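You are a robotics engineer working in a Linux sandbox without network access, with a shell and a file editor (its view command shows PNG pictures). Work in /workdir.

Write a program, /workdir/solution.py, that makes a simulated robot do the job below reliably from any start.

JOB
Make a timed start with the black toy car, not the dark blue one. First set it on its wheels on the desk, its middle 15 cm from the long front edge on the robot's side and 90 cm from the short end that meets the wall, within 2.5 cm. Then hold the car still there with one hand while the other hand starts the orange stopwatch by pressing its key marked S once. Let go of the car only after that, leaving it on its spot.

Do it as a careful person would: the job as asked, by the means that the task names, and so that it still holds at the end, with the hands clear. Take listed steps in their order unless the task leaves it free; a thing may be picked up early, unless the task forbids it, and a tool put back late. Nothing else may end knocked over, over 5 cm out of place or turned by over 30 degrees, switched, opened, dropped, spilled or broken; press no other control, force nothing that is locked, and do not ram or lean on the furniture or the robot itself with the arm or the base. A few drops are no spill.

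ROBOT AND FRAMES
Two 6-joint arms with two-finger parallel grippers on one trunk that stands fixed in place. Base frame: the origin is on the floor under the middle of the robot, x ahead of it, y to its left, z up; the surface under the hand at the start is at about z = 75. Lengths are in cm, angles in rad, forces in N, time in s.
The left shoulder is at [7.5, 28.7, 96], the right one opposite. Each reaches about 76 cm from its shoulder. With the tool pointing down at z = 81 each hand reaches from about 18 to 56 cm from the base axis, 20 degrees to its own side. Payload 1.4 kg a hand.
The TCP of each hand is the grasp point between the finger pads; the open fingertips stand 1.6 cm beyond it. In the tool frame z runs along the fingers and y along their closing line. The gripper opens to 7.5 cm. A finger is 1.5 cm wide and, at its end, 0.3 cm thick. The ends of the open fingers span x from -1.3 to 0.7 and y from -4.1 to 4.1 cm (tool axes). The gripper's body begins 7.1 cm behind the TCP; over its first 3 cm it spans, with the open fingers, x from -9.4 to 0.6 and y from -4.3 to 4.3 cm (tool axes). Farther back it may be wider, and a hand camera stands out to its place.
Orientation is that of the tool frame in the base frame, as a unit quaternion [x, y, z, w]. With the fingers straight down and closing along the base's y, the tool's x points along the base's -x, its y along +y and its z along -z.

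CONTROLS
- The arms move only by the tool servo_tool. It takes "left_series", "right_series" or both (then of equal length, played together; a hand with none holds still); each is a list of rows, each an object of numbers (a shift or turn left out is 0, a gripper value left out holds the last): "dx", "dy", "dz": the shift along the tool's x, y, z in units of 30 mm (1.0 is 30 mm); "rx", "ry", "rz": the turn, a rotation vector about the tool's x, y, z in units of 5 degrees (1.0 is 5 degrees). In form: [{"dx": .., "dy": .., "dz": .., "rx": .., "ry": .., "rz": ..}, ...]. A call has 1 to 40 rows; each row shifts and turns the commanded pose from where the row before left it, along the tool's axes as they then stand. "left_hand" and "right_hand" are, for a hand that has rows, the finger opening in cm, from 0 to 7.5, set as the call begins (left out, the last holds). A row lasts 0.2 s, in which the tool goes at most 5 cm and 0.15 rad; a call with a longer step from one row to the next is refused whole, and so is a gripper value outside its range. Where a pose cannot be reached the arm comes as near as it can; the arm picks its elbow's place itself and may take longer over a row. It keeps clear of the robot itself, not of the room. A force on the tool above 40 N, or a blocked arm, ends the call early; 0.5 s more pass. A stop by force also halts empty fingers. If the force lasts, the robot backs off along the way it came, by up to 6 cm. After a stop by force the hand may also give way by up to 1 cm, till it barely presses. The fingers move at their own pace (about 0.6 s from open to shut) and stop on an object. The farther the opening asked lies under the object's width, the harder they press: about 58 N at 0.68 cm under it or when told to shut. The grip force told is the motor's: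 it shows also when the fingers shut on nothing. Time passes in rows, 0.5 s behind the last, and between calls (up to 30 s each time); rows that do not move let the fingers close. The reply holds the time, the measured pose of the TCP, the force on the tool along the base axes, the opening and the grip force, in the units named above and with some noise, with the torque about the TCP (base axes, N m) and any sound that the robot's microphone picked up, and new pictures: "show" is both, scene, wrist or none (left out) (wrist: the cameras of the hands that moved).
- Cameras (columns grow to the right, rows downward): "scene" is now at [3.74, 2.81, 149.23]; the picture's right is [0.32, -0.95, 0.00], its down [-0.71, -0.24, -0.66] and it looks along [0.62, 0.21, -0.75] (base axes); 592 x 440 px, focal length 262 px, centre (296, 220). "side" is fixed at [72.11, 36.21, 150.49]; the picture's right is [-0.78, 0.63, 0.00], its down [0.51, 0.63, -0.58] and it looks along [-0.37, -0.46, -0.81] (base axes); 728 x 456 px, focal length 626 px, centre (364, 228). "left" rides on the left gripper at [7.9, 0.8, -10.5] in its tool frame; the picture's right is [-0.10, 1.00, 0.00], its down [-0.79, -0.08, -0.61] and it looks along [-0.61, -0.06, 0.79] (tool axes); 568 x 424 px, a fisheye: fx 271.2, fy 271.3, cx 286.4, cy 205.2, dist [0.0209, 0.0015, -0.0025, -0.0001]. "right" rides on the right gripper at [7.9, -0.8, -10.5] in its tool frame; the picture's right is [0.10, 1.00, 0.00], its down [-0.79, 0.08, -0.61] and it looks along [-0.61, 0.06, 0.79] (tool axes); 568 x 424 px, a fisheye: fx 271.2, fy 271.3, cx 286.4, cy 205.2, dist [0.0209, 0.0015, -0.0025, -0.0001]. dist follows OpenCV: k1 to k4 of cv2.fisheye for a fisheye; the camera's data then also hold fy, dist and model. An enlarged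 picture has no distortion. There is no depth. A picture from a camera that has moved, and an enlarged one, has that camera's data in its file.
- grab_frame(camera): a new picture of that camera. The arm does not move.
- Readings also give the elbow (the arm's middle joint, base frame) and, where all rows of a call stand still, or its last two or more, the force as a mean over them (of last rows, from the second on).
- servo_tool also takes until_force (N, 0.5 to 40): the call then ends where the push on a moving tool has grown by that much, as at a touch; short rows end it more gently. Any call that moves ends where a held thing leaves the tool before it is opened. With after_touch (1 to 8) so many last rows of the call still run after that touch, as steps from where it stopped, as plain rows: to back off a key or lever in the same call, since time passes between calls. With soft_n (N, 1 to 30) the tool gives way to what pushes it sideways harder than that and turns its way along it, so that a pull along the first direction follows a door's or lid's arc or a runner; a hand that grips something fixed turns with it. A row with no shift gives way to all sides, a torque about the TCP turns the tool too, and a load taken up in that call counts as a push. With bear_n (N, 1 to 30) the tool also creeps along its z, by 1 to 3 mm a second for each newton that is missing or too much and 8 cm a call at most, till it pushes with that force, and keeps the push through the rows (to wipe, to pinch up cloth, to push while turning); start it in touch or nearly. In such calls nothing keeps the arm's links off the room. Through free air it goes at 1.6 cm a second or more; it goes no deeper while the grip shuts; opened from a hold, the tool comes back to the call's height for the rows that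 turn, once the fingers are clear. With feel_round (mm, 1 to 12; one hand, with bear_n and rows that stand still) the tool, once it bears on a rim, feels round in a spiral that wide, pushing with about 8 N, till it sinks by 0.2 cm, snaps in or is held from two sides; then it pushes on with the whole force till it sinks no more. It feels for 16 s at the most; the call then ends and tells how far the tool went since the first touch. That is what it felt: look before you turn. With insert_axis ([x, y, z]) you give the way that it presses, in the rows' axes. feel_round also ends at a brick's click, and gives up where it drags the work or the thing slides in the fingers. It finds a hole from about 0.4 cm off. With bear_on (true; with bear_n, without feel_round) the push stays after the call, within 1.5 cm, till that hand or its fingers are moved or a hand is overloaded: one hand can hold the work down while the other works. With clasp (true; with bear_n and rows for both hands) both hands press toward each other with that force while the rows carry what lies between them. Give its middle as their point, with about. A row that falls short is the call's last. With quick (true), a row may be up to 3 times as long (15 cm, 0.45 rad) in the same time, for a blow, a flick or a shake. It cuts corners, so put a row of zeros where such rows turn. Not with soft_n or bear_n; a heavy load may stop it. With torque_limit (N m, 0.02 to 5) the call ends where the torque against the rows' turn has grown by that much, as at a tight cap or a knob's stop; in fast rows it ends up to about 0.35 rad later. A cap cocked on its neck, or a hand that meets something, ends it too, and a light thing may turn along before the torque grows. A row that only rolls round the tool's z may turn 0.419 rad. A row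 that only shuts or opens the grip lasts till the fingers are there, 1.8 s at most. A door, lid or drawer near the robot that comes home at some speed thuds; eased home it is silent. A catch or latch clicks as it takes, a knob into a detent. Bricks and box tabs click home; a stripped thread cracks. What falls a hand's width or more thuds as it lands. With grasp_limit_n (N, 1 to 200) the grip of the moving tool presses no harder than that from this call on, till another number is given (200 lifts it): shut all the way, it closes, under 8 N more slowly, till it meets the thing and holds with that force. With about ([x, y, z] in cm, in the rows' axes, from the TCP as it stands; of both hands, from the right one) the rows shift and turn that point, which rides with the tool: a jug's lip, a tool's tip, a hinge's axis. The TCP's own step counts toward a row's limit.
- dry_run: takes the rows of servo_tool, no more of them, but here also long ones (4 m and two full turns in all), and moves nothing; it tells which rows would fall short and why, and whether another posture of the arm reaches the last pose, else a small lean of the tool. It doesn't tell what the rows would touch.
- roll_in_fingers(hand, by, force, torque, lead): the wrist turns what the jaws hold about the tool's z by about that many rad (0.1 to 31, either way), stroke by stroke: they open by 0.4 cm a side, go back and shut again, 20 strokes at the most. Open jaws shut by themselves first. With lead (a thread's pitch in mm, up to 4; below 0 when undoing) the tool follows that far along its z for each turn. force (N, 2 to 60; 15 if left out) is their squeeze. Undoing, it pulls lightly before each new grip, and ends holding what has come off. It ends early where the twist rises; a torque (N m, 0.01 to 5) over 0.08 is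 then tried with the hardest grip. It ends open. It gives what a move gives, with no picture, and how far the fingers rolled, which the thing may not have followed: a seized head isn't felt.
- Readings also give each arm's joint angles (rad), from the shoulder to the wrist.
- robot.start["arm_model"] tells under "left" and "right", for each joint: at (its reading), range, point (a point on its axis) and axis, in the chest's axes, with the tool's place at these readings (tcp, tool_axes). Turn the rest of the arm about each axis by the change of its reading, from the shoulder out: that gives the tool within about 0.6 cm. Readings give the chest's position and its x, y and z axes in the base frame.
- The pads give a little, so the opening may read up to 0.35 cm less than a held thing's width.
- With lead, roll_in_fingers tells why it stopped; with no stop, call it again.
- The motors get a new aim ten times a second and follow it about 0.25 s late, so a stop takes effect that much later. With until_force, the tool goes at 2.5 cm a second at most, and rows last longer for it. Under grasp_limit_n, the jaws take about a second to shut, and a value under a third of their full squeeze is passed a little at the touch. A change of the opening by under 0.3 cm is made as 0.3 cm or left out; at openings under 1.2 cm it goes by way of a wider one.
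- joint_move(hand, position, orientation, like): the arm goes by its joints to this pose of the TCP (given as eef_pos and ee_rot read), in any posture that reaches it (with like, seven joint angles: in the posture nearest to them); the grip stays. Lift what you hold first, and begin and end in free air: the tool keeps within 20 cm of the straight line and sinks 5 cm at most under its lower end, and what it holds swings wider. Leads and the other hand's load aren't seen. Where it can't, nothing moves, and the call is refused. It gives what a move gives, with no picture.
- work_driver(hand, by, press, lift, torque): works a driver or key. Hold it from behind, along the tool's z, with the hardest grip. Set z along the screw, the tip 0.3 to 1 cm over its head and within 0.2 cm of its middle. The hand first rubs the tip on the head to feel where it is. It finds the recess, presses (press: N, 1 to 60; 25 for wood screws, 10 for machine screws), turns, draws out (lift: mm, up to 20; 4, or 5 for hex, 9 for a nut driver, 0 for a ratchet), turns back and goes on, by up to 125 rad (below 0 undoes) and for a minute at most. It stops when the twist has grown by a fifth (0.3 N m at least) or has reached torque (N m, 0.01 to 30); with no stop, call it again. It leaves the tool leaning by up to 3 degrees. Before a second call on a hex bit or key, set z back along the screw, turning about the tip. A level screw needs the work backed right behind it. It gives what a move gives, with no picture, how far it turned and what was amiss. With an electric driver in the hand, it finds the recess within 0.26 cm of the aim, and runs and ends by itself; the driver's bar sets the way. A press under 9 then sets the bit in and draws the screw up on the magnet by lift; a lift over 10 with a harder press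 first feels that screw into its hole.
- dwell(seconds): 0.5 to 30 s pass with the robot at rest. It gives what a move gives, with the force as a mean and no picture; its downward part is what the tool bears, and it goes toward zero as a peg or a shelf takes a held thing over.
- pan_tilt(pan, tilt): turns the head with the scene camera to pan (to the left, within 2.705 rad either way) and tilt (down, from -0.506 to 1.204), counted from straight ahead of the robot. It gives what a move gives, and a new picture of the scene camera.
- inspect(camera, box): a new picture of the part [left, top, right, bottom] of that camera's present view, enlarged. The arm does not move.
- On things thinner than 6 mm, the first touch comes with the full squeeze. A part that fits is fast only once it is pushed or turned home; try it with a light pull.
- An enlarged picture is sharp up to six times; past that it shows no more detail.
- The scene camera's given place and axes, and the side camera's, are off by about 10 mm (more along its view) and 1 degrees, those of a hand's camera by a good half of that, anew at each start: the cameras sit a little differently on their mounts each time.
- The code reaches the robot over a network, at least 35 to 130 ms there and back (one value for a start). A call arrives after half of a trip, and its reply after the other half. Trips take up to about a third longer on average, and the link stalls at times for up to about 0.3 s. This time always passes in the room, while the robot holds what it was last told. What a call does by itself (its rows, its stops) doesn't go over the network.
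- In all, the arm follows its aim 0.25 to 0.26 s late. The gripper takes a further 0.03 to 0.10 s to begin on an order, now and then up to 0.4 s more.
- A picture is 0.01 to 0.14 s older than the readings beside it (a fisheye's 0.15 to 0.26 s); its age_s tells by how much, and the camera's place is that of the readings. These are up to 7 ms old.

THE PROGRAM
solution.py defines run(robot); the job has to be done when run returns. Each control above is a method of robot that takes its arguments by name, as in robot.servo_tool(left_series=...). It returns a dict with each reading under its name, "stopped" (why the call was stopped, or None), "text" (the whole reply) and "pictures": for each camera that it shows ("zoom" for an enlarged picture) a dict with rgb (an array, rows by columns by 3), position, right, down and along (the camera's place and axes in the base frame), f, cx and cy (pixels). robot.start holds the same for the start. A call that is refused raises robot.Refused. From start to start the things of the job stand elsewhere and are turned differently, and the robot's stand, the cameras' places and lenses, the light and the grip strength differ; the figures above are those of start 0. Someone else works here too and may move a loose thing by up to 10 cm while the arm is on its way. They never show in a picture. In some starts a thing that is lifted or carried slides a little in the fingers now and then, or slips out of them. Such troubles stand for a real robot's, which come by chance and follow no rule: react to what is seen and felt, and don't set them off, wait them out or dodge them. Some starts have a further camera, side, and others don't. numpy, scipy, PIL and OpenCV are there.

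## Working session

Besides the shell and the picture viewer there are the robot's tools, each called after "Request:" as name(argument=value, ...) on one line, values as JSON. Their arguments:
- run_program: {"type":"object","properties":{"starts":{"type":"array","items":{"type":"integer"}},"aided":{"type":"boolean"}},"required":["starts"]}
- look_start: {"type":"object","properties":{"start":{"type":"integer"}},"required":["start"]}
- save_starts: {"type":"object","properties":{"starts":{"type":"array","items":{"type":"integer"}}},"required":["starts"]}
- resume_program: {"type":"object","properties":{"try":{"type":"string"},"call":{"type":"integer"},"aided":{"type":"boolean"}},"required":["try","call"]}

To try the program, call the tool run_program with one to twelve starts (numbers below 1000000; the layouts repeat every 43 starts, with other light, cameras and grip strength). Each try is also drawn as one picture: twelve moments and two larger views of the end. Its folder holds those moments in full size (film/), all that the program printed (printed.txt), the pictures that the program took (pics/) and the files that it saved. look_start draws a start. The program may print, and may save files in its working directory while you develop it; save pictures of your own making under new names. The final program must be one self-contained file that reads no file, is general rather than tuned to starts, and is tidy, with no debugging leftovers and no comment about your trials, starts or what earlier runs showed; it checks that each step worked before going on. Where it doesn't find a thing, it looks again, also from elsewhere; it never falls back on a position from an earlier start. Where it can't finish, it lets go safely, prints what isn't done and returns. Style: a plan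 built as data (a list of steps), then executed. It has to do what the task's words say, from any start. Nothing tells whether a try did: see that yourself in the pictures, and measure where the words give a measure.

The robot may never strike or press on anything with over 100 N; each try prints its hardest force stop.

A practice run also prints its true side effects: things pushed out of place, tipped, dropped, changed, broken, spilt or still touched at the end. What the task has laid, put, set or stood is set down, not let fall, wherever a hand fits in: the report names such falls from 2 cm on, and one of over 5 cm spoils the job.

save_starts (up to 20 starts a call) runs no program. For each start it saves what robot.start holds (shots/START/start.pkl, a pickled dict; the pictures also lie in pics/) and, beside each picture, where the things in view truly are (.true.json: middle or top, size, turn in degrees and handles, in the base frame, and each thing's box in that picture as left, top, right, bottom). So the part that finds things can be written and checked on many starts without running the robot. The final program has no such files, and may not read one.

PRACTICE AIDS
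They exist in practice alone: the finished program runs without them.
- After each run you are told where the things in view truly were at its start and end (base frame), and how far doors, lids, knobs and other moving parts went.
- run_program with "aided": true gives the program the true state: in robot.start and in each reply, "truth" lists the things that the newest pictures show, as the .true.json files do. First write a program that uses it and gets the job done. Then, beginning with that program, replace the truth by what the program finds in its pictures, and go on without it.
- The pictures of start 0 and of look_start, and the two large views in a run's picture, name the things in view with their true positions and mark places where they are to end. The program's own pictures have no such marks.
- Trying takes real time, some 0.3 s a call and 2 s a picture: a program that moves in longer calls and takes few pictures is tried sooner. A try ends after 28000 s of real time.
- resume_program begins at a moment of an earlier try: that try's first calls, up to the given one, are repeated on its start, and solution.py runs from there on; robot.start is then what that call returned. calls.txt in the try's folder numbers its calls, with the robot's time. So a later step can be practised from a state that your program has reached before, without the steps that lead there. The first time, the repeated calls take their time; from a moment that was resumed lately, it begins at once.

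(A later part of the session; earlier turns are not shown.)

```bash
cd /workdir; cat > tools.py <<'E'
import json,pickle,glob,numpy as np
def truth(s):
    T={}
    for f in glob.glob(f'shots/{s}/pics/*.true.json'):
        for t in json.load(open(f))['things']: T[t['name']]=t
    return T
def start(s): return pickle.load(open(f'shots/{s}/start.pkl','rb'))
E
python3 -c "
from tools import *
for s in range(20):
    T=truth(s); d=start(s)
    print('==',s,list(d['pictures']),d['left_eef_pos'],d['right_eef_pos'],d['head pan, tilt'],d['chest position'], d['pictures']['scene']['f'],d['pictures']['scene']['rgb'].shape, d['pictures']['left']['f'])
    for n in ['oak desk','black toy car','blue toy car','stopwatch','stopwatch start-stop key','stopwatch reset key','portable drive','desk microphone']:
        t=T.get(n)
        if t: print('   ',n,t['centre'],t.get('size'),t.get('yaw'),t.get('tilt'))
    print('    others',[(n,t['centre']) for n,t in T.items() if n not in ['oak desk','black toy car','blue toy car','stopwatch','stopwatch start-stop key','stopwatch reset key','portable drive','desk microphone']])
"
```

```text
== 0 ['scene', 'right', 'left', 'side'] [25.91, 8.84, 99.78] [35.4, -16.9, 93.09] [0.325, 0.852] [-0.01, -0.01, 96.02] 262.1 (440, 592, 3) 271.2
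    oak desk [62.9, -8.5, 37.5] [75.7, 183.0, 75.0] 0.0 0
    black toy car [68.5, -5.1, 76.2] [7.6, 3.0, 1.6] -62.0 0
    blue toy car [58.1, 1.3, 76.2] [7.6, 3.0, 1.6] -101.0 0
    stopwatch [40.0, 15.0, 75.8] [6.2, 8.0, 1.7] 0.0 0
    stopwatch start-stop key [41.2, 13.2, 76.8] None None None
    stopwatch reset key [38.8, 13.2, 76.8] None None None
    portable drive [56.2, -8.7, 76.1] [12.8, 7.4, 2.1] 79.0 0
    desk microphone [56.8, 15.5, 80.0] [7.8, 7.8, 10.0] 0.0 0
    others [('microphone mute key', [56.8, 15.5, 92.5]), ('soft measuring tape', [35.5, -44.2, 75.7]), ('microphone head', [56.8, 15.5, 87.0]), ('clay tub lid', [64.3, -45.0, 81.4]), ('clay tub', [64.3, -45.0, 78.3]), ('clear wrapper', [74.9, -18.4, 75.0]), ('top right desk drawer', [47.3, 15.5, 61.4]), ('thread', [47.6, -54.8, 74.8])]
== 1 ['scene', 'right', 'left', 'side'] [32.54, 7.76, 93.18] [36.64, -25.91, 96.0] [-0.339, 1.096] [0.0, -0.01, 95.99] 225.3 (440, 592, 3) 271.2
    oak desk [62.9, -18.5, 37.5] [75.7, 183.0, 75.0] 0.0 0
    black toy car [67.6, -10.9, 76.2] [7.6, 3.0, 1.6] -62.0 0
    blue toy car [58.1, -8.7, 76.2] [7.6, 3.0, 1.6] -101.0 0
    stopwatch [40.0, 5.0, 75.8] [6.2, 8.0, 1.7] 0.0 0
    stopwatch start-stop key [41.2, 3.2, 76.8] None None None
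    stopwatch reset key [38.8, 3.2, 76.8] None None None
    portable drive [56.2, -18.7, 76.1] [12.8, 7.4, 2.1] 79.0 0
    desk microphone [56.8, 5.5, 80.0] [7.8, 7.8, 10.0] 0.0 0
    others [('microphone mute key', [56.8, 5.5, 92.5]), ('microphone head', [56.8, 5.5, 87.0]), ('kit leaflet', [58.6, 21.0, 75.1]), ('soft measuring tape', [35.5, -54.2, 75.7]), ('top right desk drawer', [47.3, 5.5, 61.4]), ('white bottle cap', [67.5, 0.0, 76.0]), ('microphone cord', [71.8, 9.5, 78.1]), ('clay tub lid', [64.3, -55.0, 81.4])]
== 2 ['scene', 'right', 'left', 'side'] [31.89, 9.45, 93.16] [34.83, -18.4, 95.75] [0.201, 0.866] [-0.01, 0.0, 96.0] 258.7 (440, 592, 3) 271.2
    oak desk [62.9, -13.5, 37.5] [75.7, 183.0, 75.0] 0.0 0
    black toy car [70.4, -5.9, 76.2] [7.6, 3.0, 1.6] -62.0 0
    blue toy car [58.1, -3.7, 76.2] [7.6, 3.0, 1.6] -101.0 0
    stopwatch [40.0, 10.0, 75.8] [6.2, 8.0, 1.7] 0.0 0
    stopwatch start-stop key [41.2, 8.2, 76.8] None None None
    stopwatch reset key [38.8, 8.2, 76.8] None None None
    portable drive [56.2, -13.7, 76.1] [12.8, 7.4, 2.1] 79.0 0
    desk microphone [56.8, 10.5, 80.0] [7.8, 7.8, 10.0] 0.0 0
    others [('microphone mute key', [56.8, 10.5, 92.5]), ('microphone head', [56.8, 10.5, 87.0]), ('blue car front left wheel', [58.6, -6.2, 75.6]), ('blue car rear left wheel', [59.5, -1.7, 75.6]), ('top right desk drawer', [47.3, 10.5, 61.4]), ('kit leaflet', [58.6, 26.0, 75.1]), ('soft measuring tape', [35.5, -49.2, 75.7]), ('white bottle cap', [67.5, 5.0, 76.0])]
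== 3 ['scene', 'right', 'left', 'side'] [26.3, 6.88, 99.31] [34.61, -23.65, 93.09] [-0.222, 0.894] [-0.0, -0.0, 96.01] 271.5 (440, 592, 3) 271.2
    oak desk [62.9, -13.5, 37.5] [75.7, 183.0, 75.0] 0.0 0
    black toy car [62.1, -30.0, 76.2] [7.6, 3.0, 1.6] -62.0 0
    blue toy car [58.1, -3.7, 76.2] [7.6, 3.0, 1.6] -101.0 0
    stopwatch [40.0, 10.0, 75.8] [6.2, 8.0, 1.7] 0.0 0
    stopwatch start-stop key [41.2, 8.2, 76.8] None None None
    stopwatch reset key [38.8, 8.2, 76.8] None None None
    portable drive [56.2, -13.7, 76.1] [12.8, 7.4, 2.1] 79.0 0
    desk microphone [56.8, 10.5, 80.0] [7.8, 7.8, 10.0] 0.0 0
    others [('soft measuring tape', [35.5, -49.2, 75.7]), ('microphone mute key', [56.8, 10.5, 92.5]), ('black car rear left wheel', [61.9, -27.5, 75.6]), ('microphone head', [56.8, 10.5, 87.0]), ('blue car front left wheel', [58.6, -6.2, 75.6]), ('black car front left wheel', [64.1, -31.6, 75.6]), ('blue car rear left wheel', [59.5, -1.7, 75.6]), ('clay tub lid', [64.3, -50.0, 81.4])]
== 4 ['scene', 'right', 'left', 'side'] [35.66, 16.56, 93.06] [33.44, -20.99, 95.67] [0.122, 0.824] [0.01, 0.02, 95.99] 292.6 (440, 592, 3) 271.2
    oak desk [62.9, -13.5, 37.5] [75.7, 183.0, 75.0] 0.0 0
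    black toy car [65.7, -7.7, 76.2] [7.6, 3.0, 1.6] -62.0 0
    blue toy car [58.1, -3.7, 76.2] [7.6, 3.0, 1.6] -101.0 0
    stopwatch [40.0, 10.0, 75.8] [6.2, 8.0, 1.7] 0.0 0
    stopwatch start-stop key [41.2, 8.2, 76.8] None None None
    stopwatch reset key [38.8, 8.2, 76.8] None None None
    portable drive [56.2, -13.7, 76.1] [12.8, 7.4, 2.1] 79.0 0
    desk microphone [56.8, 10.5, 80.0] [7.8, 7.8, 10.0] 0.0 0
    others [('microphone mute key', [56.8, 10.5, 92.5]), ('microphone head', [56.8, 10.5, 87.0]), ('kit leaflet', [58.6, 26.0, 75.1]), ('top right desk drawer', [47.3, 10.5, 61.4]), ('soft measuring tape', [35.5, -49.2, 75.7]), ('blue car rear left wheel', [59.5, -1.7, 75.6]), ('blue car front left wheel', [58.6, -6.2, 75.6]), ('white bottle cap', [67.5, 5.0, 76.0])]
== 5 ['scene', 'right', 'left', 'side'] [31.38, 11.58, 97.24] [29.62, -15.35, 100.27] [-0.414, 0.897] [-0.01, 0.01, 96.0] 230.6 (440, 592, 3) 271.2
    oak desk [62.9, -13.5, 37.5] [75.7, 183.0, 75.0] 0.0 0
    black toy car [74.7, -12.2, 76.2] [7.6, 3.0, 1.6] -62.0 0
    blue toy car [58.1, -3.7, 76.2] [7.6, 3.0, 1.6] -101.0 0
    stopwatch [40.0, 10.0, 75.8] [6.2, 8.0, 1.7] 0.0 0
    stopwatch start-stop key [41.2, 8.2, 76.8] None None None
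    stopwatch reset key [38.8, 8.2, 76.8] None None None
    portable drive [56.2, -13.7, 76.1] [12.8, 7.4, 2.1] 79.0 0
    desk microphone [56.8, 10.5, 80.0] [7.8, 7.8, 10.0] 0.0 0
    others [('microphone mute key', [56.8, 10.5, 92.5]), ('microphone head', [56.8, 10.5, 87.0]), ('kit leaflet', [58.6, 26.0, 75.1]), ('top right desk drawer', [47.3, 10.5, 61.4]), ('white bottle cap', [67.5, 5.0, 76.0]), ('soft measuring tape', [35.5, -49.2, 75.7]), ('microphone cord', [71.8, 14.5, 78.1])]
== 6 ['scene', 'right', 'left', 'side'] [26.96, 3.92, 95.98] [34.48, -25.36, 95.46] [-0.054, 0.867] [0.01, 0.02, 96.01] 259.8 (440, 592, 3) 271.2
    oak desk [62.9, -13.5, 37.5] [75.7, 183.0, 75.0] 0.0 0
    black toy car [63.1, -28.4, 76.2] [7.6, 3.0, 1.6] -62.0 0
    blue toy car [58.1, -3.7, 76.2] [7.6, 3.0, 1.6] -101.0 0
    stopwatch [40.0, 10.0, 75.8] [6.2, 8.0, 1.7] 0.0 0
    stopwatch start-stop key [41.2, 8.2, 76.8] None None None
    stopwatch reset key [38.8, 8.2, 76.8] None None None
    portable drive [56.2, -13.7, 76.1] [12.8, 7.4, 2.1] 79.0 0
    desk microphone [56.8, 10.5, 80.0] [7.8, 7.8, 10.0] 0.0 0
    others [('microphone mute key', [56.8, 10.5, 92.5]), ('soft measuring tape', [35.5, -49.2, 75.7]), ('microphone head', [56.8, 10.5, 87.0]), ('top right desk drawer', [47.3, 10.5, 61.4]), ('clay tub lid', [64.3, -50.0, 81.4]), ('thread', [47.6, -59.8, 74.8]), ('kit leaflet', [58.6, 26.0, 75.1]), ('clay tub', [64.3, -50.0, 78.3])]
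== 7 ['scene', 'right', 'left', 'side'] [26.93, 3.69, 95.71] [31.62, -23.57, 96.26] [0.145, 0.932] [0.01, -0.0, 96.0] 259.3 (440, 592, 3) 271.2
    oak desk [62.9, -13.5, 37.5] [75.7, 183.0, 75.0] 0.0 0
    black toy car [65.7, -27.3, 76.2] [7.6, 3.0, 1.6] -62.0 0
    blue toy car [58.1, -3.7, 76.2] [7.6, 3.0, 1.6] -101.0 0
    stopwatch [40.0, 10.0, 75.8] [6.2, 8.0, 1.7] 0.0 0
    stopwatch start-stop key [41.2, 8.2, 76.8] None None None
    stopwatch reset key [38.8, 8.2, 76.8] None None None
    portable drive [56.2, -13.7, 76.1] [12.8, 7.4, 2.1] 79.0 0
    desk microphone [56.8, 10.5, 80.0] [7.8, 7.8, 10.0] 0.0 0
    others [('microphone mute key', [56.8, 10.5, 92.5]), ('microphone head', [56.8, 10.5, 87.0]), ('soft measuring tape', [35.5, -49.2, 75.7]), ('top right desk drawer', [47.3, 10.5, 61.4]), ('kit leaflet', [58.6, 26.0, 75.1]), ('clay tub lid', [64.3, -50.0, 81.4]), ('thread', [47.6, -59.8, 74.8])]
== 8 ['scene', 'right', 'left', 'side'] [32.71, 6.27, 93.15] [30.66, -24.67, 100.0] [-0.202, 0.929] [-0.0, 0.0, 96.01] 274.8 (440, 592, 3) 271.2
    oak desk [62.9, -18.5, 37.5] [75.7, 183.0, 75.0] 0.0 0
    black toy car [67.3, -32.9, 76.2] [7.6, 3.0, 1.6] -62.0 0
    blue toy car [58.1, -8.7, 76.2] [7.6, 3.0, 1.6] -101.0 0
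    stopwatch [40.0, 5.0, 75.8] [6.2, 8.0, 1.7] 0.0 0
    stopwatch start-stop key [41.2, 3.2, 76.8] None None None
    stopwatch reset key [38.8, 3.2, 76.8] None None None
    portable drive [56.2, -18.7, 76.1] [12.8, 7.4, 2.1] 79.0 0
    desk microphone [56.8, 5.5, 80.0] [7.8, 7.8, 10.0] 0.0 0
    others [('microphone mute key', [56.8, 5.5, 92.5]), ('microphone head', [56.8, 5.5, 87.0]), ('top right desk drawer', [47.3, 5.5, 61.4]), ('kit leaflet', [58.6, 21.0, 75.1]), ('soft measuring tape', [35.5, -54.2, 75.7]), ('white bottle cap', [67.5, 0.0, 76.0]), ('microphone cord', [71.8, 9.5, 78.1]), ('black car rear left wheel', [67.1, -30.4, 75.6])]
== 9 ['scene', 'right', 'left', 'side'] [26.91, 3.88, 93.15] [30.52, -24.92, 96.75] [-0.496, 0.901] [-0.0, -0.01, 96.0] 272.6 (440, 592, 3) 271.2
    oak desk [62.9, -13.5, 37.5] [75.7, 183.0, 75.0] 0.0 0
    black toy car [63.0, -26.8, 76.2] [7.6, 3.0, 1.6] -62.0 0
    blue toy car [58.1, -3.7, 76.2] [7.6, 3.0, 1.6] -101.0 0
    stopwatch [40.0, 10.0, 75.8] [6.2, 8.0, 1.7] 0.0 0
    stopwatch start-stop key [41.2, 8.2, 76.8] None None None
    stopwatch reset key [38.8, 8.2, 76.8] None None None
    portable drive [56.2, -13.7, 76.1] [12.8, 7.4, 2.1] 79.0 0
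    desk microphone [56.8, 10.5, 80.0] [7.8, 7.8, 10.0] 0.0 0
    others [('microphone mute key', [56.8, 10.5, 92.5]), ('microphone head', [56.8, 10.5, 87.0]), ('soft measuring tape', [35.5, -49.2, 75.7]), ('top right desk drawer', [47.3, 10.5, 61.4]), ('kit leaflet', [58.6, 26.0, 75.1]), ('white bottle cap', [67.5, 5.0, 76.0]), ('thread', [47.6, -59.8, 74.8]), ('clay tub lid', [64.3, -50.0, 81.4])]
== 10 ['scene', 'right', 'left', 'side'] [27.16, 1.32, 96.89] [39.69, -26.95, 93.06] [-0.178, 1.049] [0.02, 0.01, 96.0] 259.6 (440, 592, 3) 271.2
    oak desk [62.9, -18.5, 37.5] [75.7, 183.0, 75.0] 0.0 0
    black toy car [67.2, -29.0, 76.2] [7.6, 3.0, 1.6] -62.0 0
    blue toy car [58.1, -8.7, 76.2] [7.6, 3.0, 1.6] -101.0 0
    stopwatch [40.0, 5.0, 75.8] [6.2, 8.0, 1.7] 0.0 0
    stopwatch start-stop key [41.2, 3.2, 76.8] None None None
    stopwatch reset key [38.8, 3.2, 76.8] None None None
    portable drive [56.2, -18.7, 76.1] [12.8, 7.4, 2.1] 79.0 0
    desk microphone [56.8, 5.5, 80.0] [7.8, 7.8, 10.0] 0.0 0
    others [('blue car front right wheel', [56.6, -10.8, 75.6]), ('microphone mute key', [56.8, 5.5, 92.5]), ('microphone head', [56.8, 5.5, 87.0]), ('soft measuring tape', [35.5, -54.2, 75.7]), ('blue car rear right wheel', [57.5, -6.3, 75.6]), ('clay tub lid', [64.3, -55.0, 81.4]), ('clear wrapper', [74.9, -28.4, 75.0]), ('clay tub', [64.3, -55.0, 78.3])]
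== 11 ['scene', 'right', 'left', 'side'] [26.06, 7.64, 99.03] [33.77, -25.82, 99.44] [0.223, 1.026] [-0.01, -0.0, 95.97] 236.2 (440, 592, 3) 271.2
    oak desk [62.9, -13.5, 37.5] [75.7, 183.0, 75.0] 0.0 0
    black toy car [65.7, -20.3, 76.2] [7.6, 3.0, 1.6] -62.0 0
    blue toy car [58.1, -3.7, 76.2] [7.6, 3.0, 1.6] -101.0 0
    stopwatch [40.0, 10.0, 75.8] [6.2, 8.0, 1.7] 0.0 0
    stopwatch start-stop key [41.2, 8.2, 76.8] None None None
    stopwatch reset key [38.8, 8.2, 76.8] None None None
    portable drive [56.2, -13.7, 76.1] [12.8, 7.4, 2.1] 79.0 0
    desk microphone [56.8, 10.5, 80.0] [7.8, 7.8, 10.0] 0.0 0
    others [('microphone mute key', [56.8, 10.5, 92.5]), ('microphone head', [56.8, 10.5, 87.0]), ('soft measuring tape', [35.5, -49.2, 75.7]), ('clay tub lid', [64.3, -50.0, 81.4]), ('top right desk drawer', [47.3, 10.5, 61.4]), ('kit leaflet', [58.6, 26.0, 75.1]), ('thread', [47.6, -59.8, 74.8]), ('clay tub', [64.3, -50.0, 78.3])]
== 12 ['scene', 'right', 'left', 'side'] [32.62, 7.43, 93.18] [32.39, -22.68, 95.97] [-0.332, 0.894] [-0.0, -0.0, 96.01] 235.9 (440, 592, 3) 271.2
    oak desk [62.9, -13.5, 37.5] [75.7, 183.0, 75.0] 0.0 0
    black toy car [65.7, -13.8, 76.2] [7.6, 3.0, 1.6] -62.0 0
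    blue toy car [58.1, -3.7, 76.2] [7.6, 3.0, 1.6] -101.0 0
    stopwatch [40.0, 10.0, 75.8] [6.2, 8.0, 1.7] 0.0 0
    stopwatch start-stop key [41.2, 8.2, 76.8] None None None
    stopwatch reset key [38.8, 8.2, 76.8] None None None
    portable drive [56.2, -13.7, 76.1] [12.8, 7.4, 2.1] 79.0 0
    desk microphone [56.8, 10.5, 80.0] [7.8, 7.8, 10.0] 0.0 0
    others [('microphone mute key', [56.8, 10.5, 92.5]), ('microphone head', [56.8, 10.5, 87.0]), ('soft measuring tape', [35.5, -49.2, 75.7]), ('top right desk drawer', [47.3, 10.5, 61.4]), ('kit leaflet', [58.6, 26.0, 75.1]), ('white bottle cap', [67.5, 5.0, 76.0]), ('microphone cord', [71.8, 14.5, 78.1]), ('clay tub lid', [64.3, -50.0, 81.4])]
== 13 ['scene', 'right', 'left', 'side'] [26.72, 5.11, 99.91] [23.08, -49.77, 97.02] [-0.056, 0.941] [-0.01, 0.0, 95.99] 270.7 (440, 592, 3) 271.2
    oak desk [62.9, -13.5, 37.5] [75.7, 183.0, 75.0] 0.0 0
    black toy car [65.3, -23.5, 76.2] [7.6, 3.0, 1.6] -62.0 0
    blue toy car [58.1, -3.7, 76.2] [7.6, 3.0, 1.6] -101.0 0
    stopwatch [40.0, 10.0, 75.8] [6.2, 8.0, 1.7] 0.0 0
    stopwatch start-stop key [41.2, 8.2, 76.8] None None None
    stopwatch reset key [38.8, 8.2, 76.8] None None None
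    portable drive [56.2, -13.7, 76.1] [12.8, 7.4, 2.1] 79.0 0
    desk microphone [56.8, 10.5, 80.0] [7.8, 7.8, 10.0] 0.0 0
    others [('soft measuring tape', [35.5, -49.2, 75.7]), ('pen', [32.5, -69.0, 75.5]), ('microphone mute key', [56.8, 10.5, 92.5]), ('microphone head', [56.8, 10.5, 87.0]), ('thread', [47.6, -59.8, 74.8]), ('top right desk drawer', [47.3, 10.5, 61.4]), ('clay tub lid', [64.3, -50.0, 81.4])]
== 14 ['scene', 'right', 'left', 'side'] [31.77, 10.18, 93.14] [28.4, -17.16, 101.47] [-0.159, 0.965] [-0.02, 0.0, 95.99] 229.8 (440, 592, 3) 271.2
    oak desk [67.9, -13.5, 37.5] [75.7, 183.0, 75.0] 0.0 0
    black toy car [72.2, -23.5, 76.2] [7.6, 3.0, 1.6] -62.0 0
    blue toy car [63.1, -3.7, 76.2] [7.6, 3.0, 1.6] -101.0 0
    stopwatch [45.0, 10.0, 75.8] [6.2, 8.0, 1.7] 0.0 0
    stopwatch start-stop key [46.2, 8.2, 76.8] None None None
    stopwatch reset key [43.8, 8.2, 76.8] None None None
    portable drive [61.2, -13.7, 76.1] [12.8, 7.4, 2.1] 79.0 0
    desk microphone [61.8, 10.5, 80.0] [7.8, 7.8, 10.0] 0.0 0
    others [('microphone mute key', [61.8, 10.5, 92.5]), ('microphone head', [61.8, 10.5, 87.0]), ('top right desk drawer', [52.3, 10.5, 61.4]), ('kit leaflet', [63.6, 26.0, 75.1]), ('soft measuring tape', [40.5, -49.2, 75.7]), ('white bottle cap', [72.5, 5.0, 76.0])]
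== 15 ['scene', 'right', 'left', 'side'] [26.94, 3.84, 99.7] [28.5, -17.41, 100.0] [-0.257, 0.792] [0.01, 0.0, 95.99] 240.3 (440, 592, 3) 271.2
    oak desk [62.9, -18.5, 37.5] [75.7, 183.0, 75.0] 0.0 0
    black toy car [66.9, -11.8, 76.2] [7.6, 3.0, 1.6] -62.0 0
    blue toy car [58.1, -8.7, 76.2] [7.6, 3.0, 1.6] -101.0 0
    stopwatch [40.0, 5.0, 75.8] [6.2, 8.0, 1.7] 0.0 0
    stopwatch start-stop key [41.2, 3.2, 76.8] None None None
    stopwatch reset key [38.8, 3.2, 76.8] None None None
    portable drive [56.2, -18.7, 76.1] [12.8, 7.4, 2.1] 79.0 0
    desk microphone [56.8, 5.5, 80.0] [7.8, 7.8, 10.0] 0.0 0
    others [('microphone mute key', [56.8, 5.5, 92.5]), ('microphone head', [56.8, 5.5, 87.0]), ('kit leaflet', [58.6, 21.0, 75.1]), ('top right desk drawer', [47.3, 5.5, 61.4]), ('soft measuring tape', [35.5, -54.2, 75.7])]
== 16 ['scene', 'right', 'left', 'side'] [25.71, 8.62, 100.19] [31.69, -23.42, 102.13] [-0.225, 0.817] [0.0, 0.0, 96.01] 292.4 (440, 592, 3) 271.2
    oak desk [62.9, -13.5, 37.5] [75.7, 183.0, 75.0] 0.0 0
    black toy car [67.7, -17.9, 76.2] [7.6, 3.0, 1.6] -62.0 0
    blue toy car [58.1, -3.7, 76.2] [7.6, 3.0, 1.6] -101.0 0
    stopwatch [40.0, 10.0, 75.8] [6.2, 8.0, 1.7] 0.0 0
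    stopwatch start-stop key [41.2, 8.2, 76.8] None None None
    stopwatch reset key [38.8, 8.2, 76.8] None None None
    portable drive [56.2, -13.7, 76.1] [12.8, 7.4, 2.1] 79.0 0
    desk microphone [56.8, 10.5, 80.0] [7.8, 7.8, 10.0] 0.0 0
    others [('microphone mute key', [56.8, 10.5, 92.5]), ('microphone head', [56.8, 10.5, 87.0]), ('soft measuring tape', [35.5, -49.2, 75.7]), ('blue car front right wheel', [56.6, -5.8, 75.6]), ('blue car rear right wheel', [57.5, -1.3, 75.6]), ('top right desk drawer', [47.3, 10.5, 61.4]), ('kit leaflet', [58.6, 26.0, 75.1])]
== 17 ['scene', 'right', 'left', 'side'] [32.47, 7.57, 93.2] [29.5, -15.61, 100.3] [0.134, 0.986] [0.02, 0.01, 95.99] 223.7 (440, 592, 3) 271.2
    oak desk [62.9, -13.5, 37.5] [75.7, 183.0, 75.0] 0.0 0
    black toy car [70.7, -14.4, 76.2] [7.6, 3.0, 1.6] -62.0 0
    blue toy car [58.1, -3.7, 76.2] [7.6, 3.0, 1.6] -101.0 0
    stopwatch [40.0, 10.0, 75.8] [6.2, 8.0, 1.7] 0.0 0
    stopwatch start-stop key [41.2, 8.2, 76.8] None None None
    stopwatch reset key [38.8, 8.2, 76.8] None None None
    portable drive [56.2, -13.7, 76.1] [12.8, 7.4, 2.1] 79.0 0
    desk microphone [56.8, 10.5, 80.0] [7.8, 7.8, 10.0] 0.0 0
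    others [('microphone mute key', [56.8, 10.5, 92.5]), ('microphone head', [56.8, 10.5, 87.0]), ('top right desk drawer', [47.3, 10.5, 61.4]), ('kit leaflet', [58.6, 26.0, 75.1]), ('white bottle cap', [67.5, 5.0, 76.0]), ('soft measuring tape', [35.5, -49.2, 75.7]), ('microphone cord', [71.8, 14.5, 78.1])]
== 18 ['scene', 'right', 'left', 'side'] [36.88, 12.97, 92.99] [40.22, -21.33, 93.07] [-0.22, 0.848] [0.01, 0.01, 96.01] 251.9 (440, 592, 3) 271.2
    oak desk [62.9, -8.5, 37.5] [75.7, 183.0, 75.0] 0.0 0
    black toy car [66.4, -13.4, 76.2] [7.6, 3.0, 1.6] -62.0 0
    blue toy car [58.1, 1.3, 76.2] [7.6, 3.0, 1.6] -101.0 0
    stopwatch [40.0, 15.0, 75.8] [6.2, 8.0, 1.7] 0.0 0
    stopwatch start-stop key [41.2, 13.2, 76.8] None None None
    stopwatch reset key [38.8, 13.2, 76.8] None None None
    portable drive [56.2, -8.7, 76.1] [12.8, 7.4, 2.1] 79.0 0
    desk microphone [56.8, 15.5, 80.0] [7.8, 7.8, 10.0] 0.0 0
    others [('microphone mute key', [56.8, 15.5, 92.5]), ('microphone head', [56.8, 15.5, 87.0]), ('soft measuring tape', [35.5, -44.2, 75.7]), ('top right desk drawer', [47.3, 15.5, 61.4]), ('kit leaflet', [58.6, 31.0, 75.1]), ('white bottle cap', [67.5, 10.0, 76.0]), ('clay tub lid', [64.3, -45.0, 81.4]), ('clay tub', [64.3, -45.0, 78.3])]
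== 19 ['scene', 'right', 'left', 'side'] [36.9, 14.16, 93.14] [24.38, -48.29, 96.11] [-0.271, 1.052] [-0.0, -0.02, 95.99] 294.6 (440, 592, 3) 271.2
    oak desk [67.9, -13.5, 37.5] [75.7, 183.0, 75.0] 0.0 0
    black toy car [70.8, -14.2, 76.2] [7.6, 3.0, 1.6] -62.0 0
    blue toy car [63.1, -3.7, 76.2] [7.6, 3.0, 1.6] -101.0 0
    stopwatch [45.0, 10.0, 75.8] [6.2, 8.0, 1.7] 0.0 0
    stopwatch start-stop key [46.2, 8.2, 76.8] None None None
    stopwatch reset key [43.8, 8.2, 76.8] None None None
    desk microphone [61.8, 10.5, 80.0] [7.8, 7.8, 10.0] 0.0 0
    others [('microphone mute key', [61.8, 10.5, 92.5]), ('microphone head', [61.8, 10.5, 87.0]), ('soft measuring tape', [40.5, -49.2, 75.7]), ('pen', [37.5, -69.0, 75.5]), ('kit leaflet', [63.6, 26.0, 75.1]), ('top right desk drawer', [52.3, 10.5, 61.4]), ('blue car rear left wheel', [64.5, -1.7, 75.6]), ('thread', [52.6, -59.8, 74.8]), ('blue car front left wheel', [63.6, -6.2, 75.6])]
```

```bash
cd /workdir; mkdir -p v; cat >> tools.py <<'E'
from PIL import Image
def sheet(ims,cols,out,scale=1):
    ims=[Image.open(i).convert('RGB') if isinstance(i,str) else (Image.fromarray(i) if isinstance(i,np.ndarray) else i) for i in ims]
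    if scale!=1: ims=[i.resize((int(i.width*scale),int(i.height*scale)),Image.LANCZOS) for i in ims]
    w=max(i.width for i in ims);h=max(i.height for i in ims)
    S=Image.new('RGB',(w*cols,h*((len(ims)+cols-1)//cols)))
    for k,i in enumerate(ims): S.paste(i,(w*(k%cols),h*(k//cols)))
    S.save(out)
E
python3 -c "
from tools import *
sheet([f'shots/{s}/pics/000_scene.png' for s in range(9)],3,'v/a.png')
sheet([f'shots/{s}/pics/000_side.png' for s in range(6)],2,'v/b.png')
sheet([f'shots/{s}/pics/000_left.png' for s in range(9)],3,'v/c.png')
"
```

```text
(no output)
```

View /workdir/v/a.png

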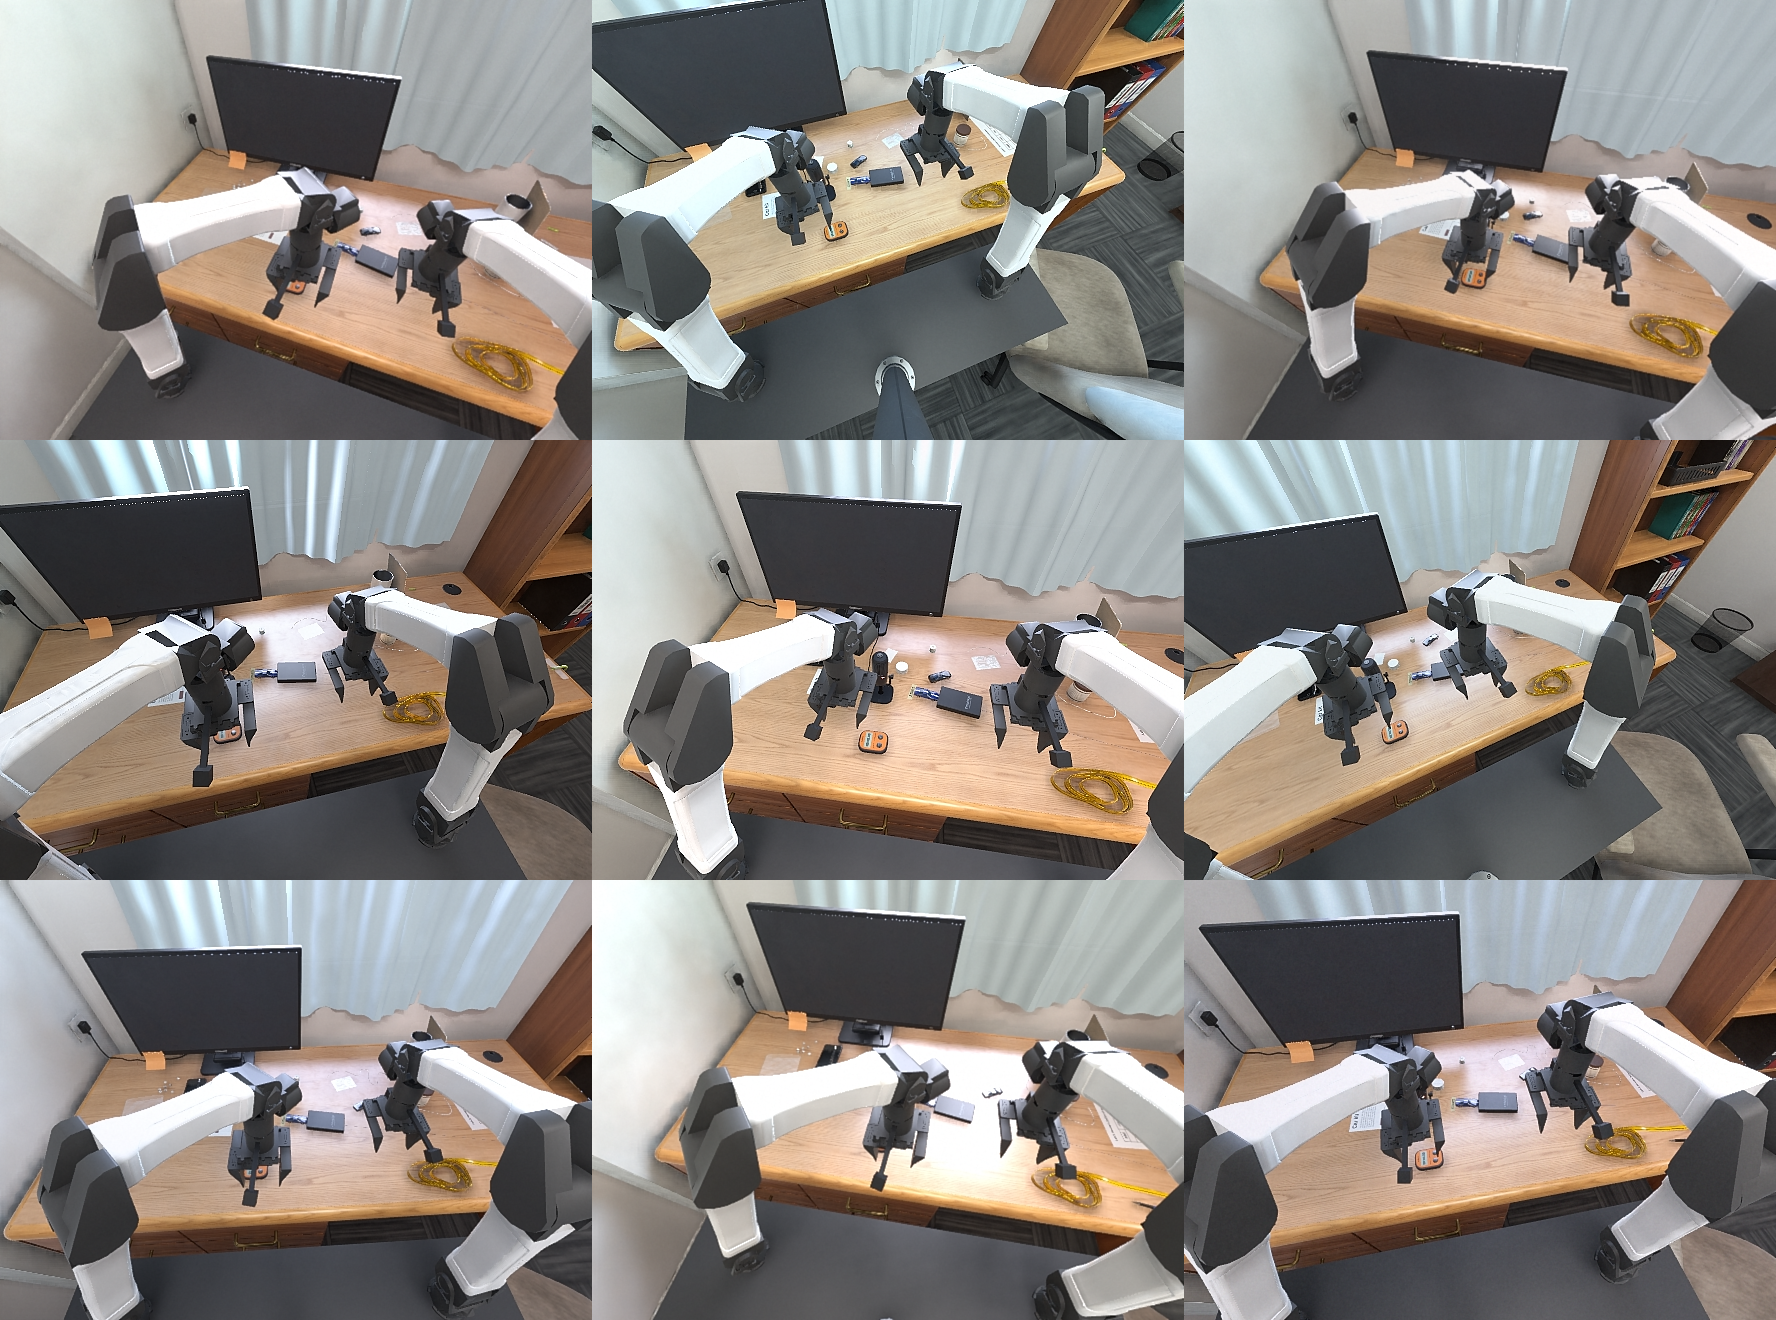

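View /workdir/v/b.png

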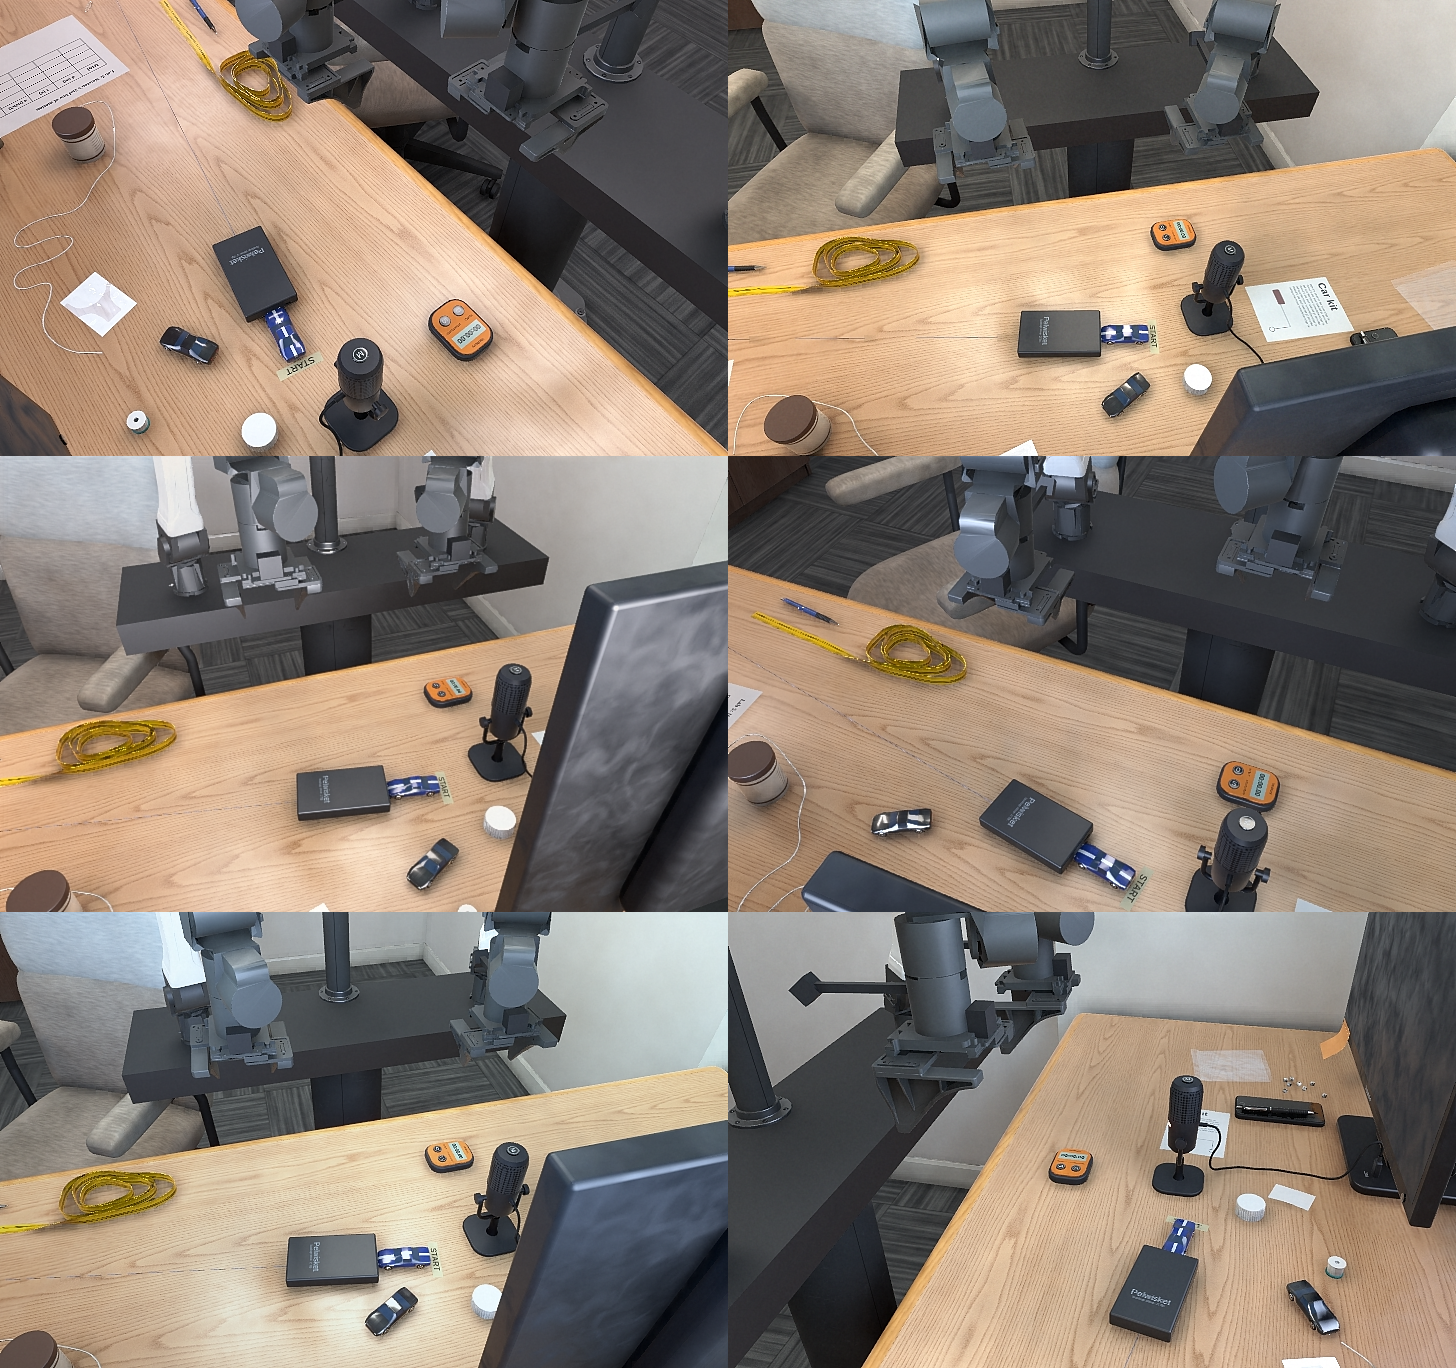

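View /workdir/v/c.png

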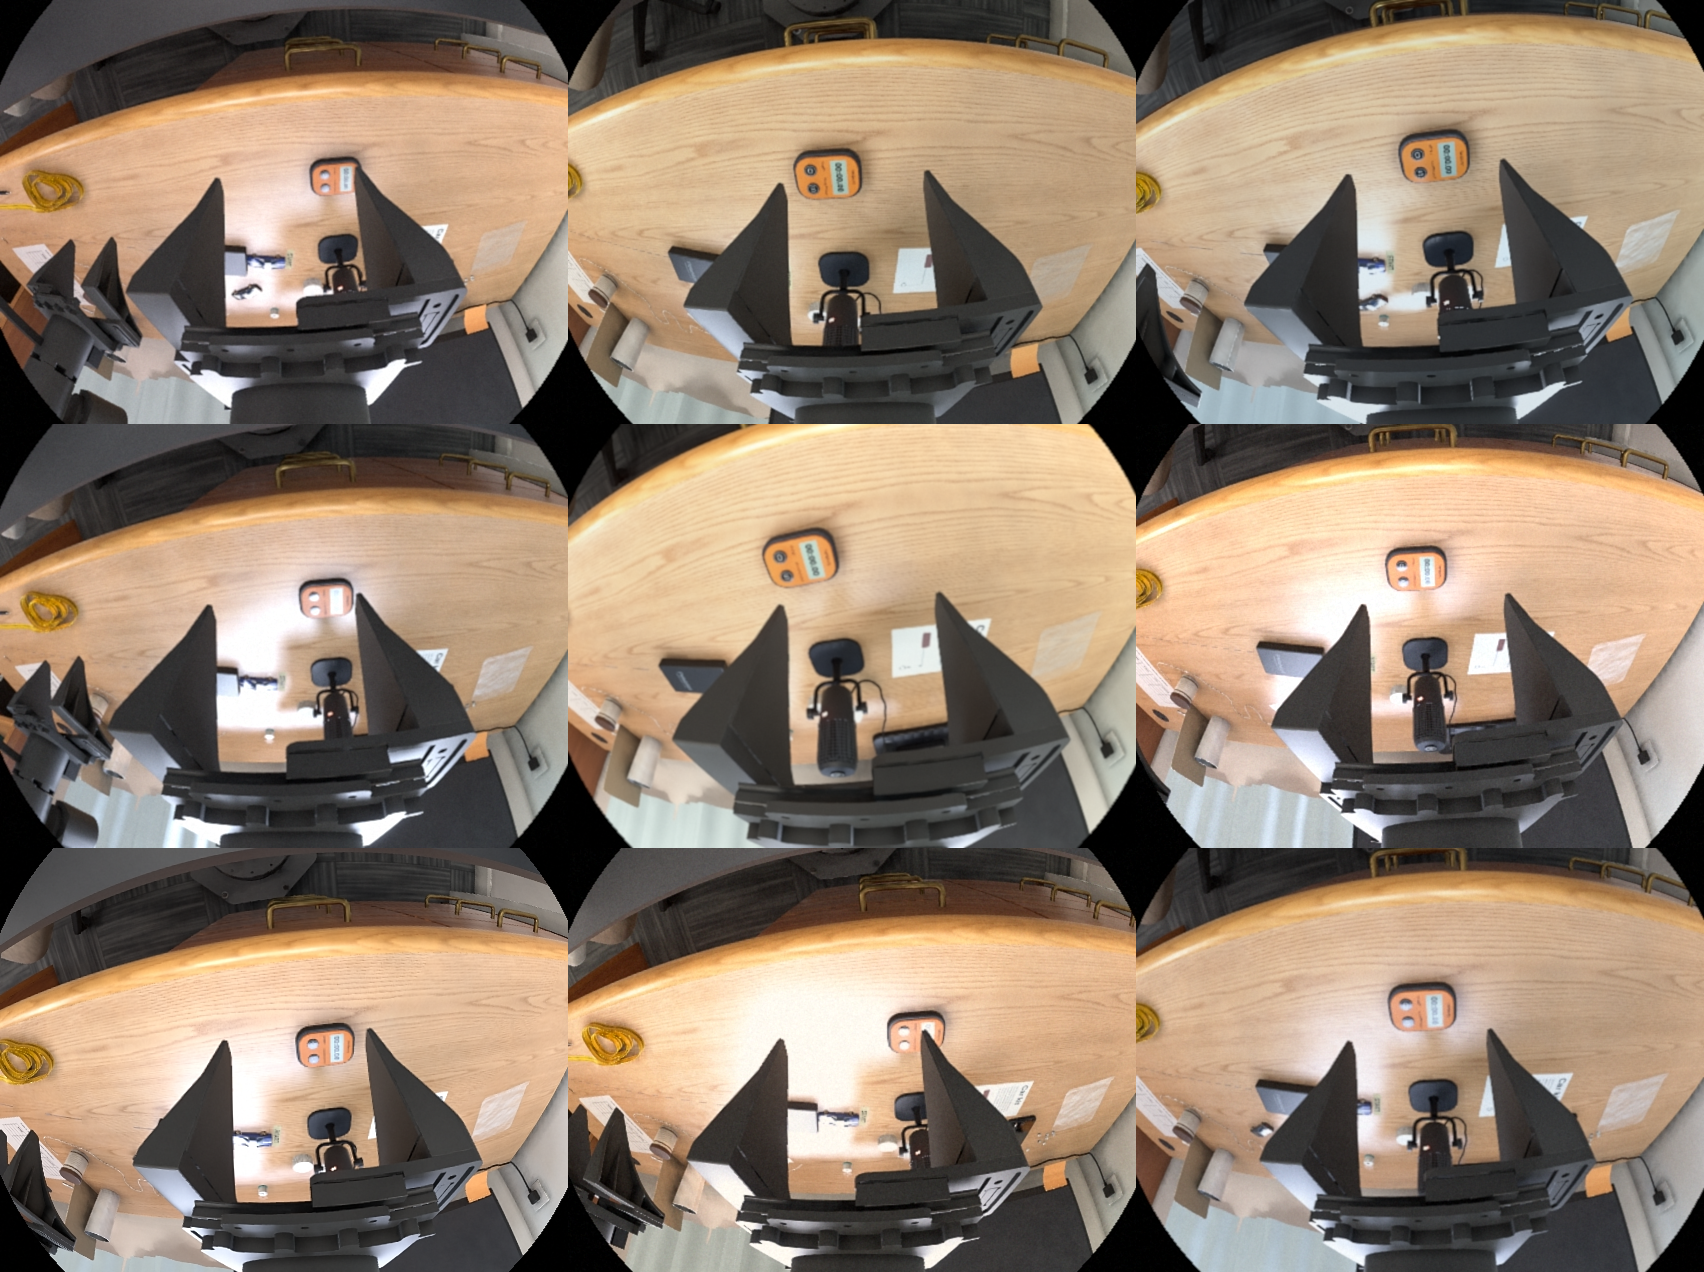

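Request:
save_starts(starts=[20,21,22,23,24,25,26,27,28,29,30,31])

```text
shots/20: start.pkl, pics/000_scene.true.json, pics/000_right.true.json, pics/000_left.true.json, pics/000_side.true.json
shots/21: start.pkl, pics/000_scene.true.json, pics/000_right.true.json, pics/000_left.true.json, pics/000_side.true.json
shots/22: start.pkl, pics/000_scene.true.json, pics/000_right.true.json, pics/000_left.true.json, pics/000_side.true.json
shots/23: start.pkl, pics/000_scene.true.json, pics/000_right.true.json, pics/000_left.true.json, pics/000_side.true.json
shots/24: start.pkl, pics/000_scene.true.json, pics/000_right.true.json, pics/000_left.true.json, pics/000_side.true.json
shots/25: start.pkl, pics/000_scene.true.json, pics/000_right.true.json, pics/000_left.true.json, pics/000_side.true.json
shots/26: start.pkl, pics/000_scene.true.json, pics/000_right.true.json, pics/000_left.true.json, pics/000_side.true.json
shots/27: start.pkl, pics/000_scene.true.json, pics/000_right.true.json, pics/000_left.true.json, pics/000_side.true.json
shots/28: start.pkl, pics/000_scene.true.json, pics/000_right.true.json, pics/000_left.true.json, pics/000_side.true.json
shots/29: start.pkl, pics/000_scene.true.json, pics/000_right.true.json, pics/000_left.true.json, pics/000_side.true.json
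shots/30: start.pkl, pics/000_scene.true.json, pics/000_right.true.json, pics/000_left.true.json, pics/000_side.true.json
shots/31: start.pkl, pics/000_scene.true.json, pics/000_right.true.json, pics/000_left.true.json, pics/000_side.true.json
```

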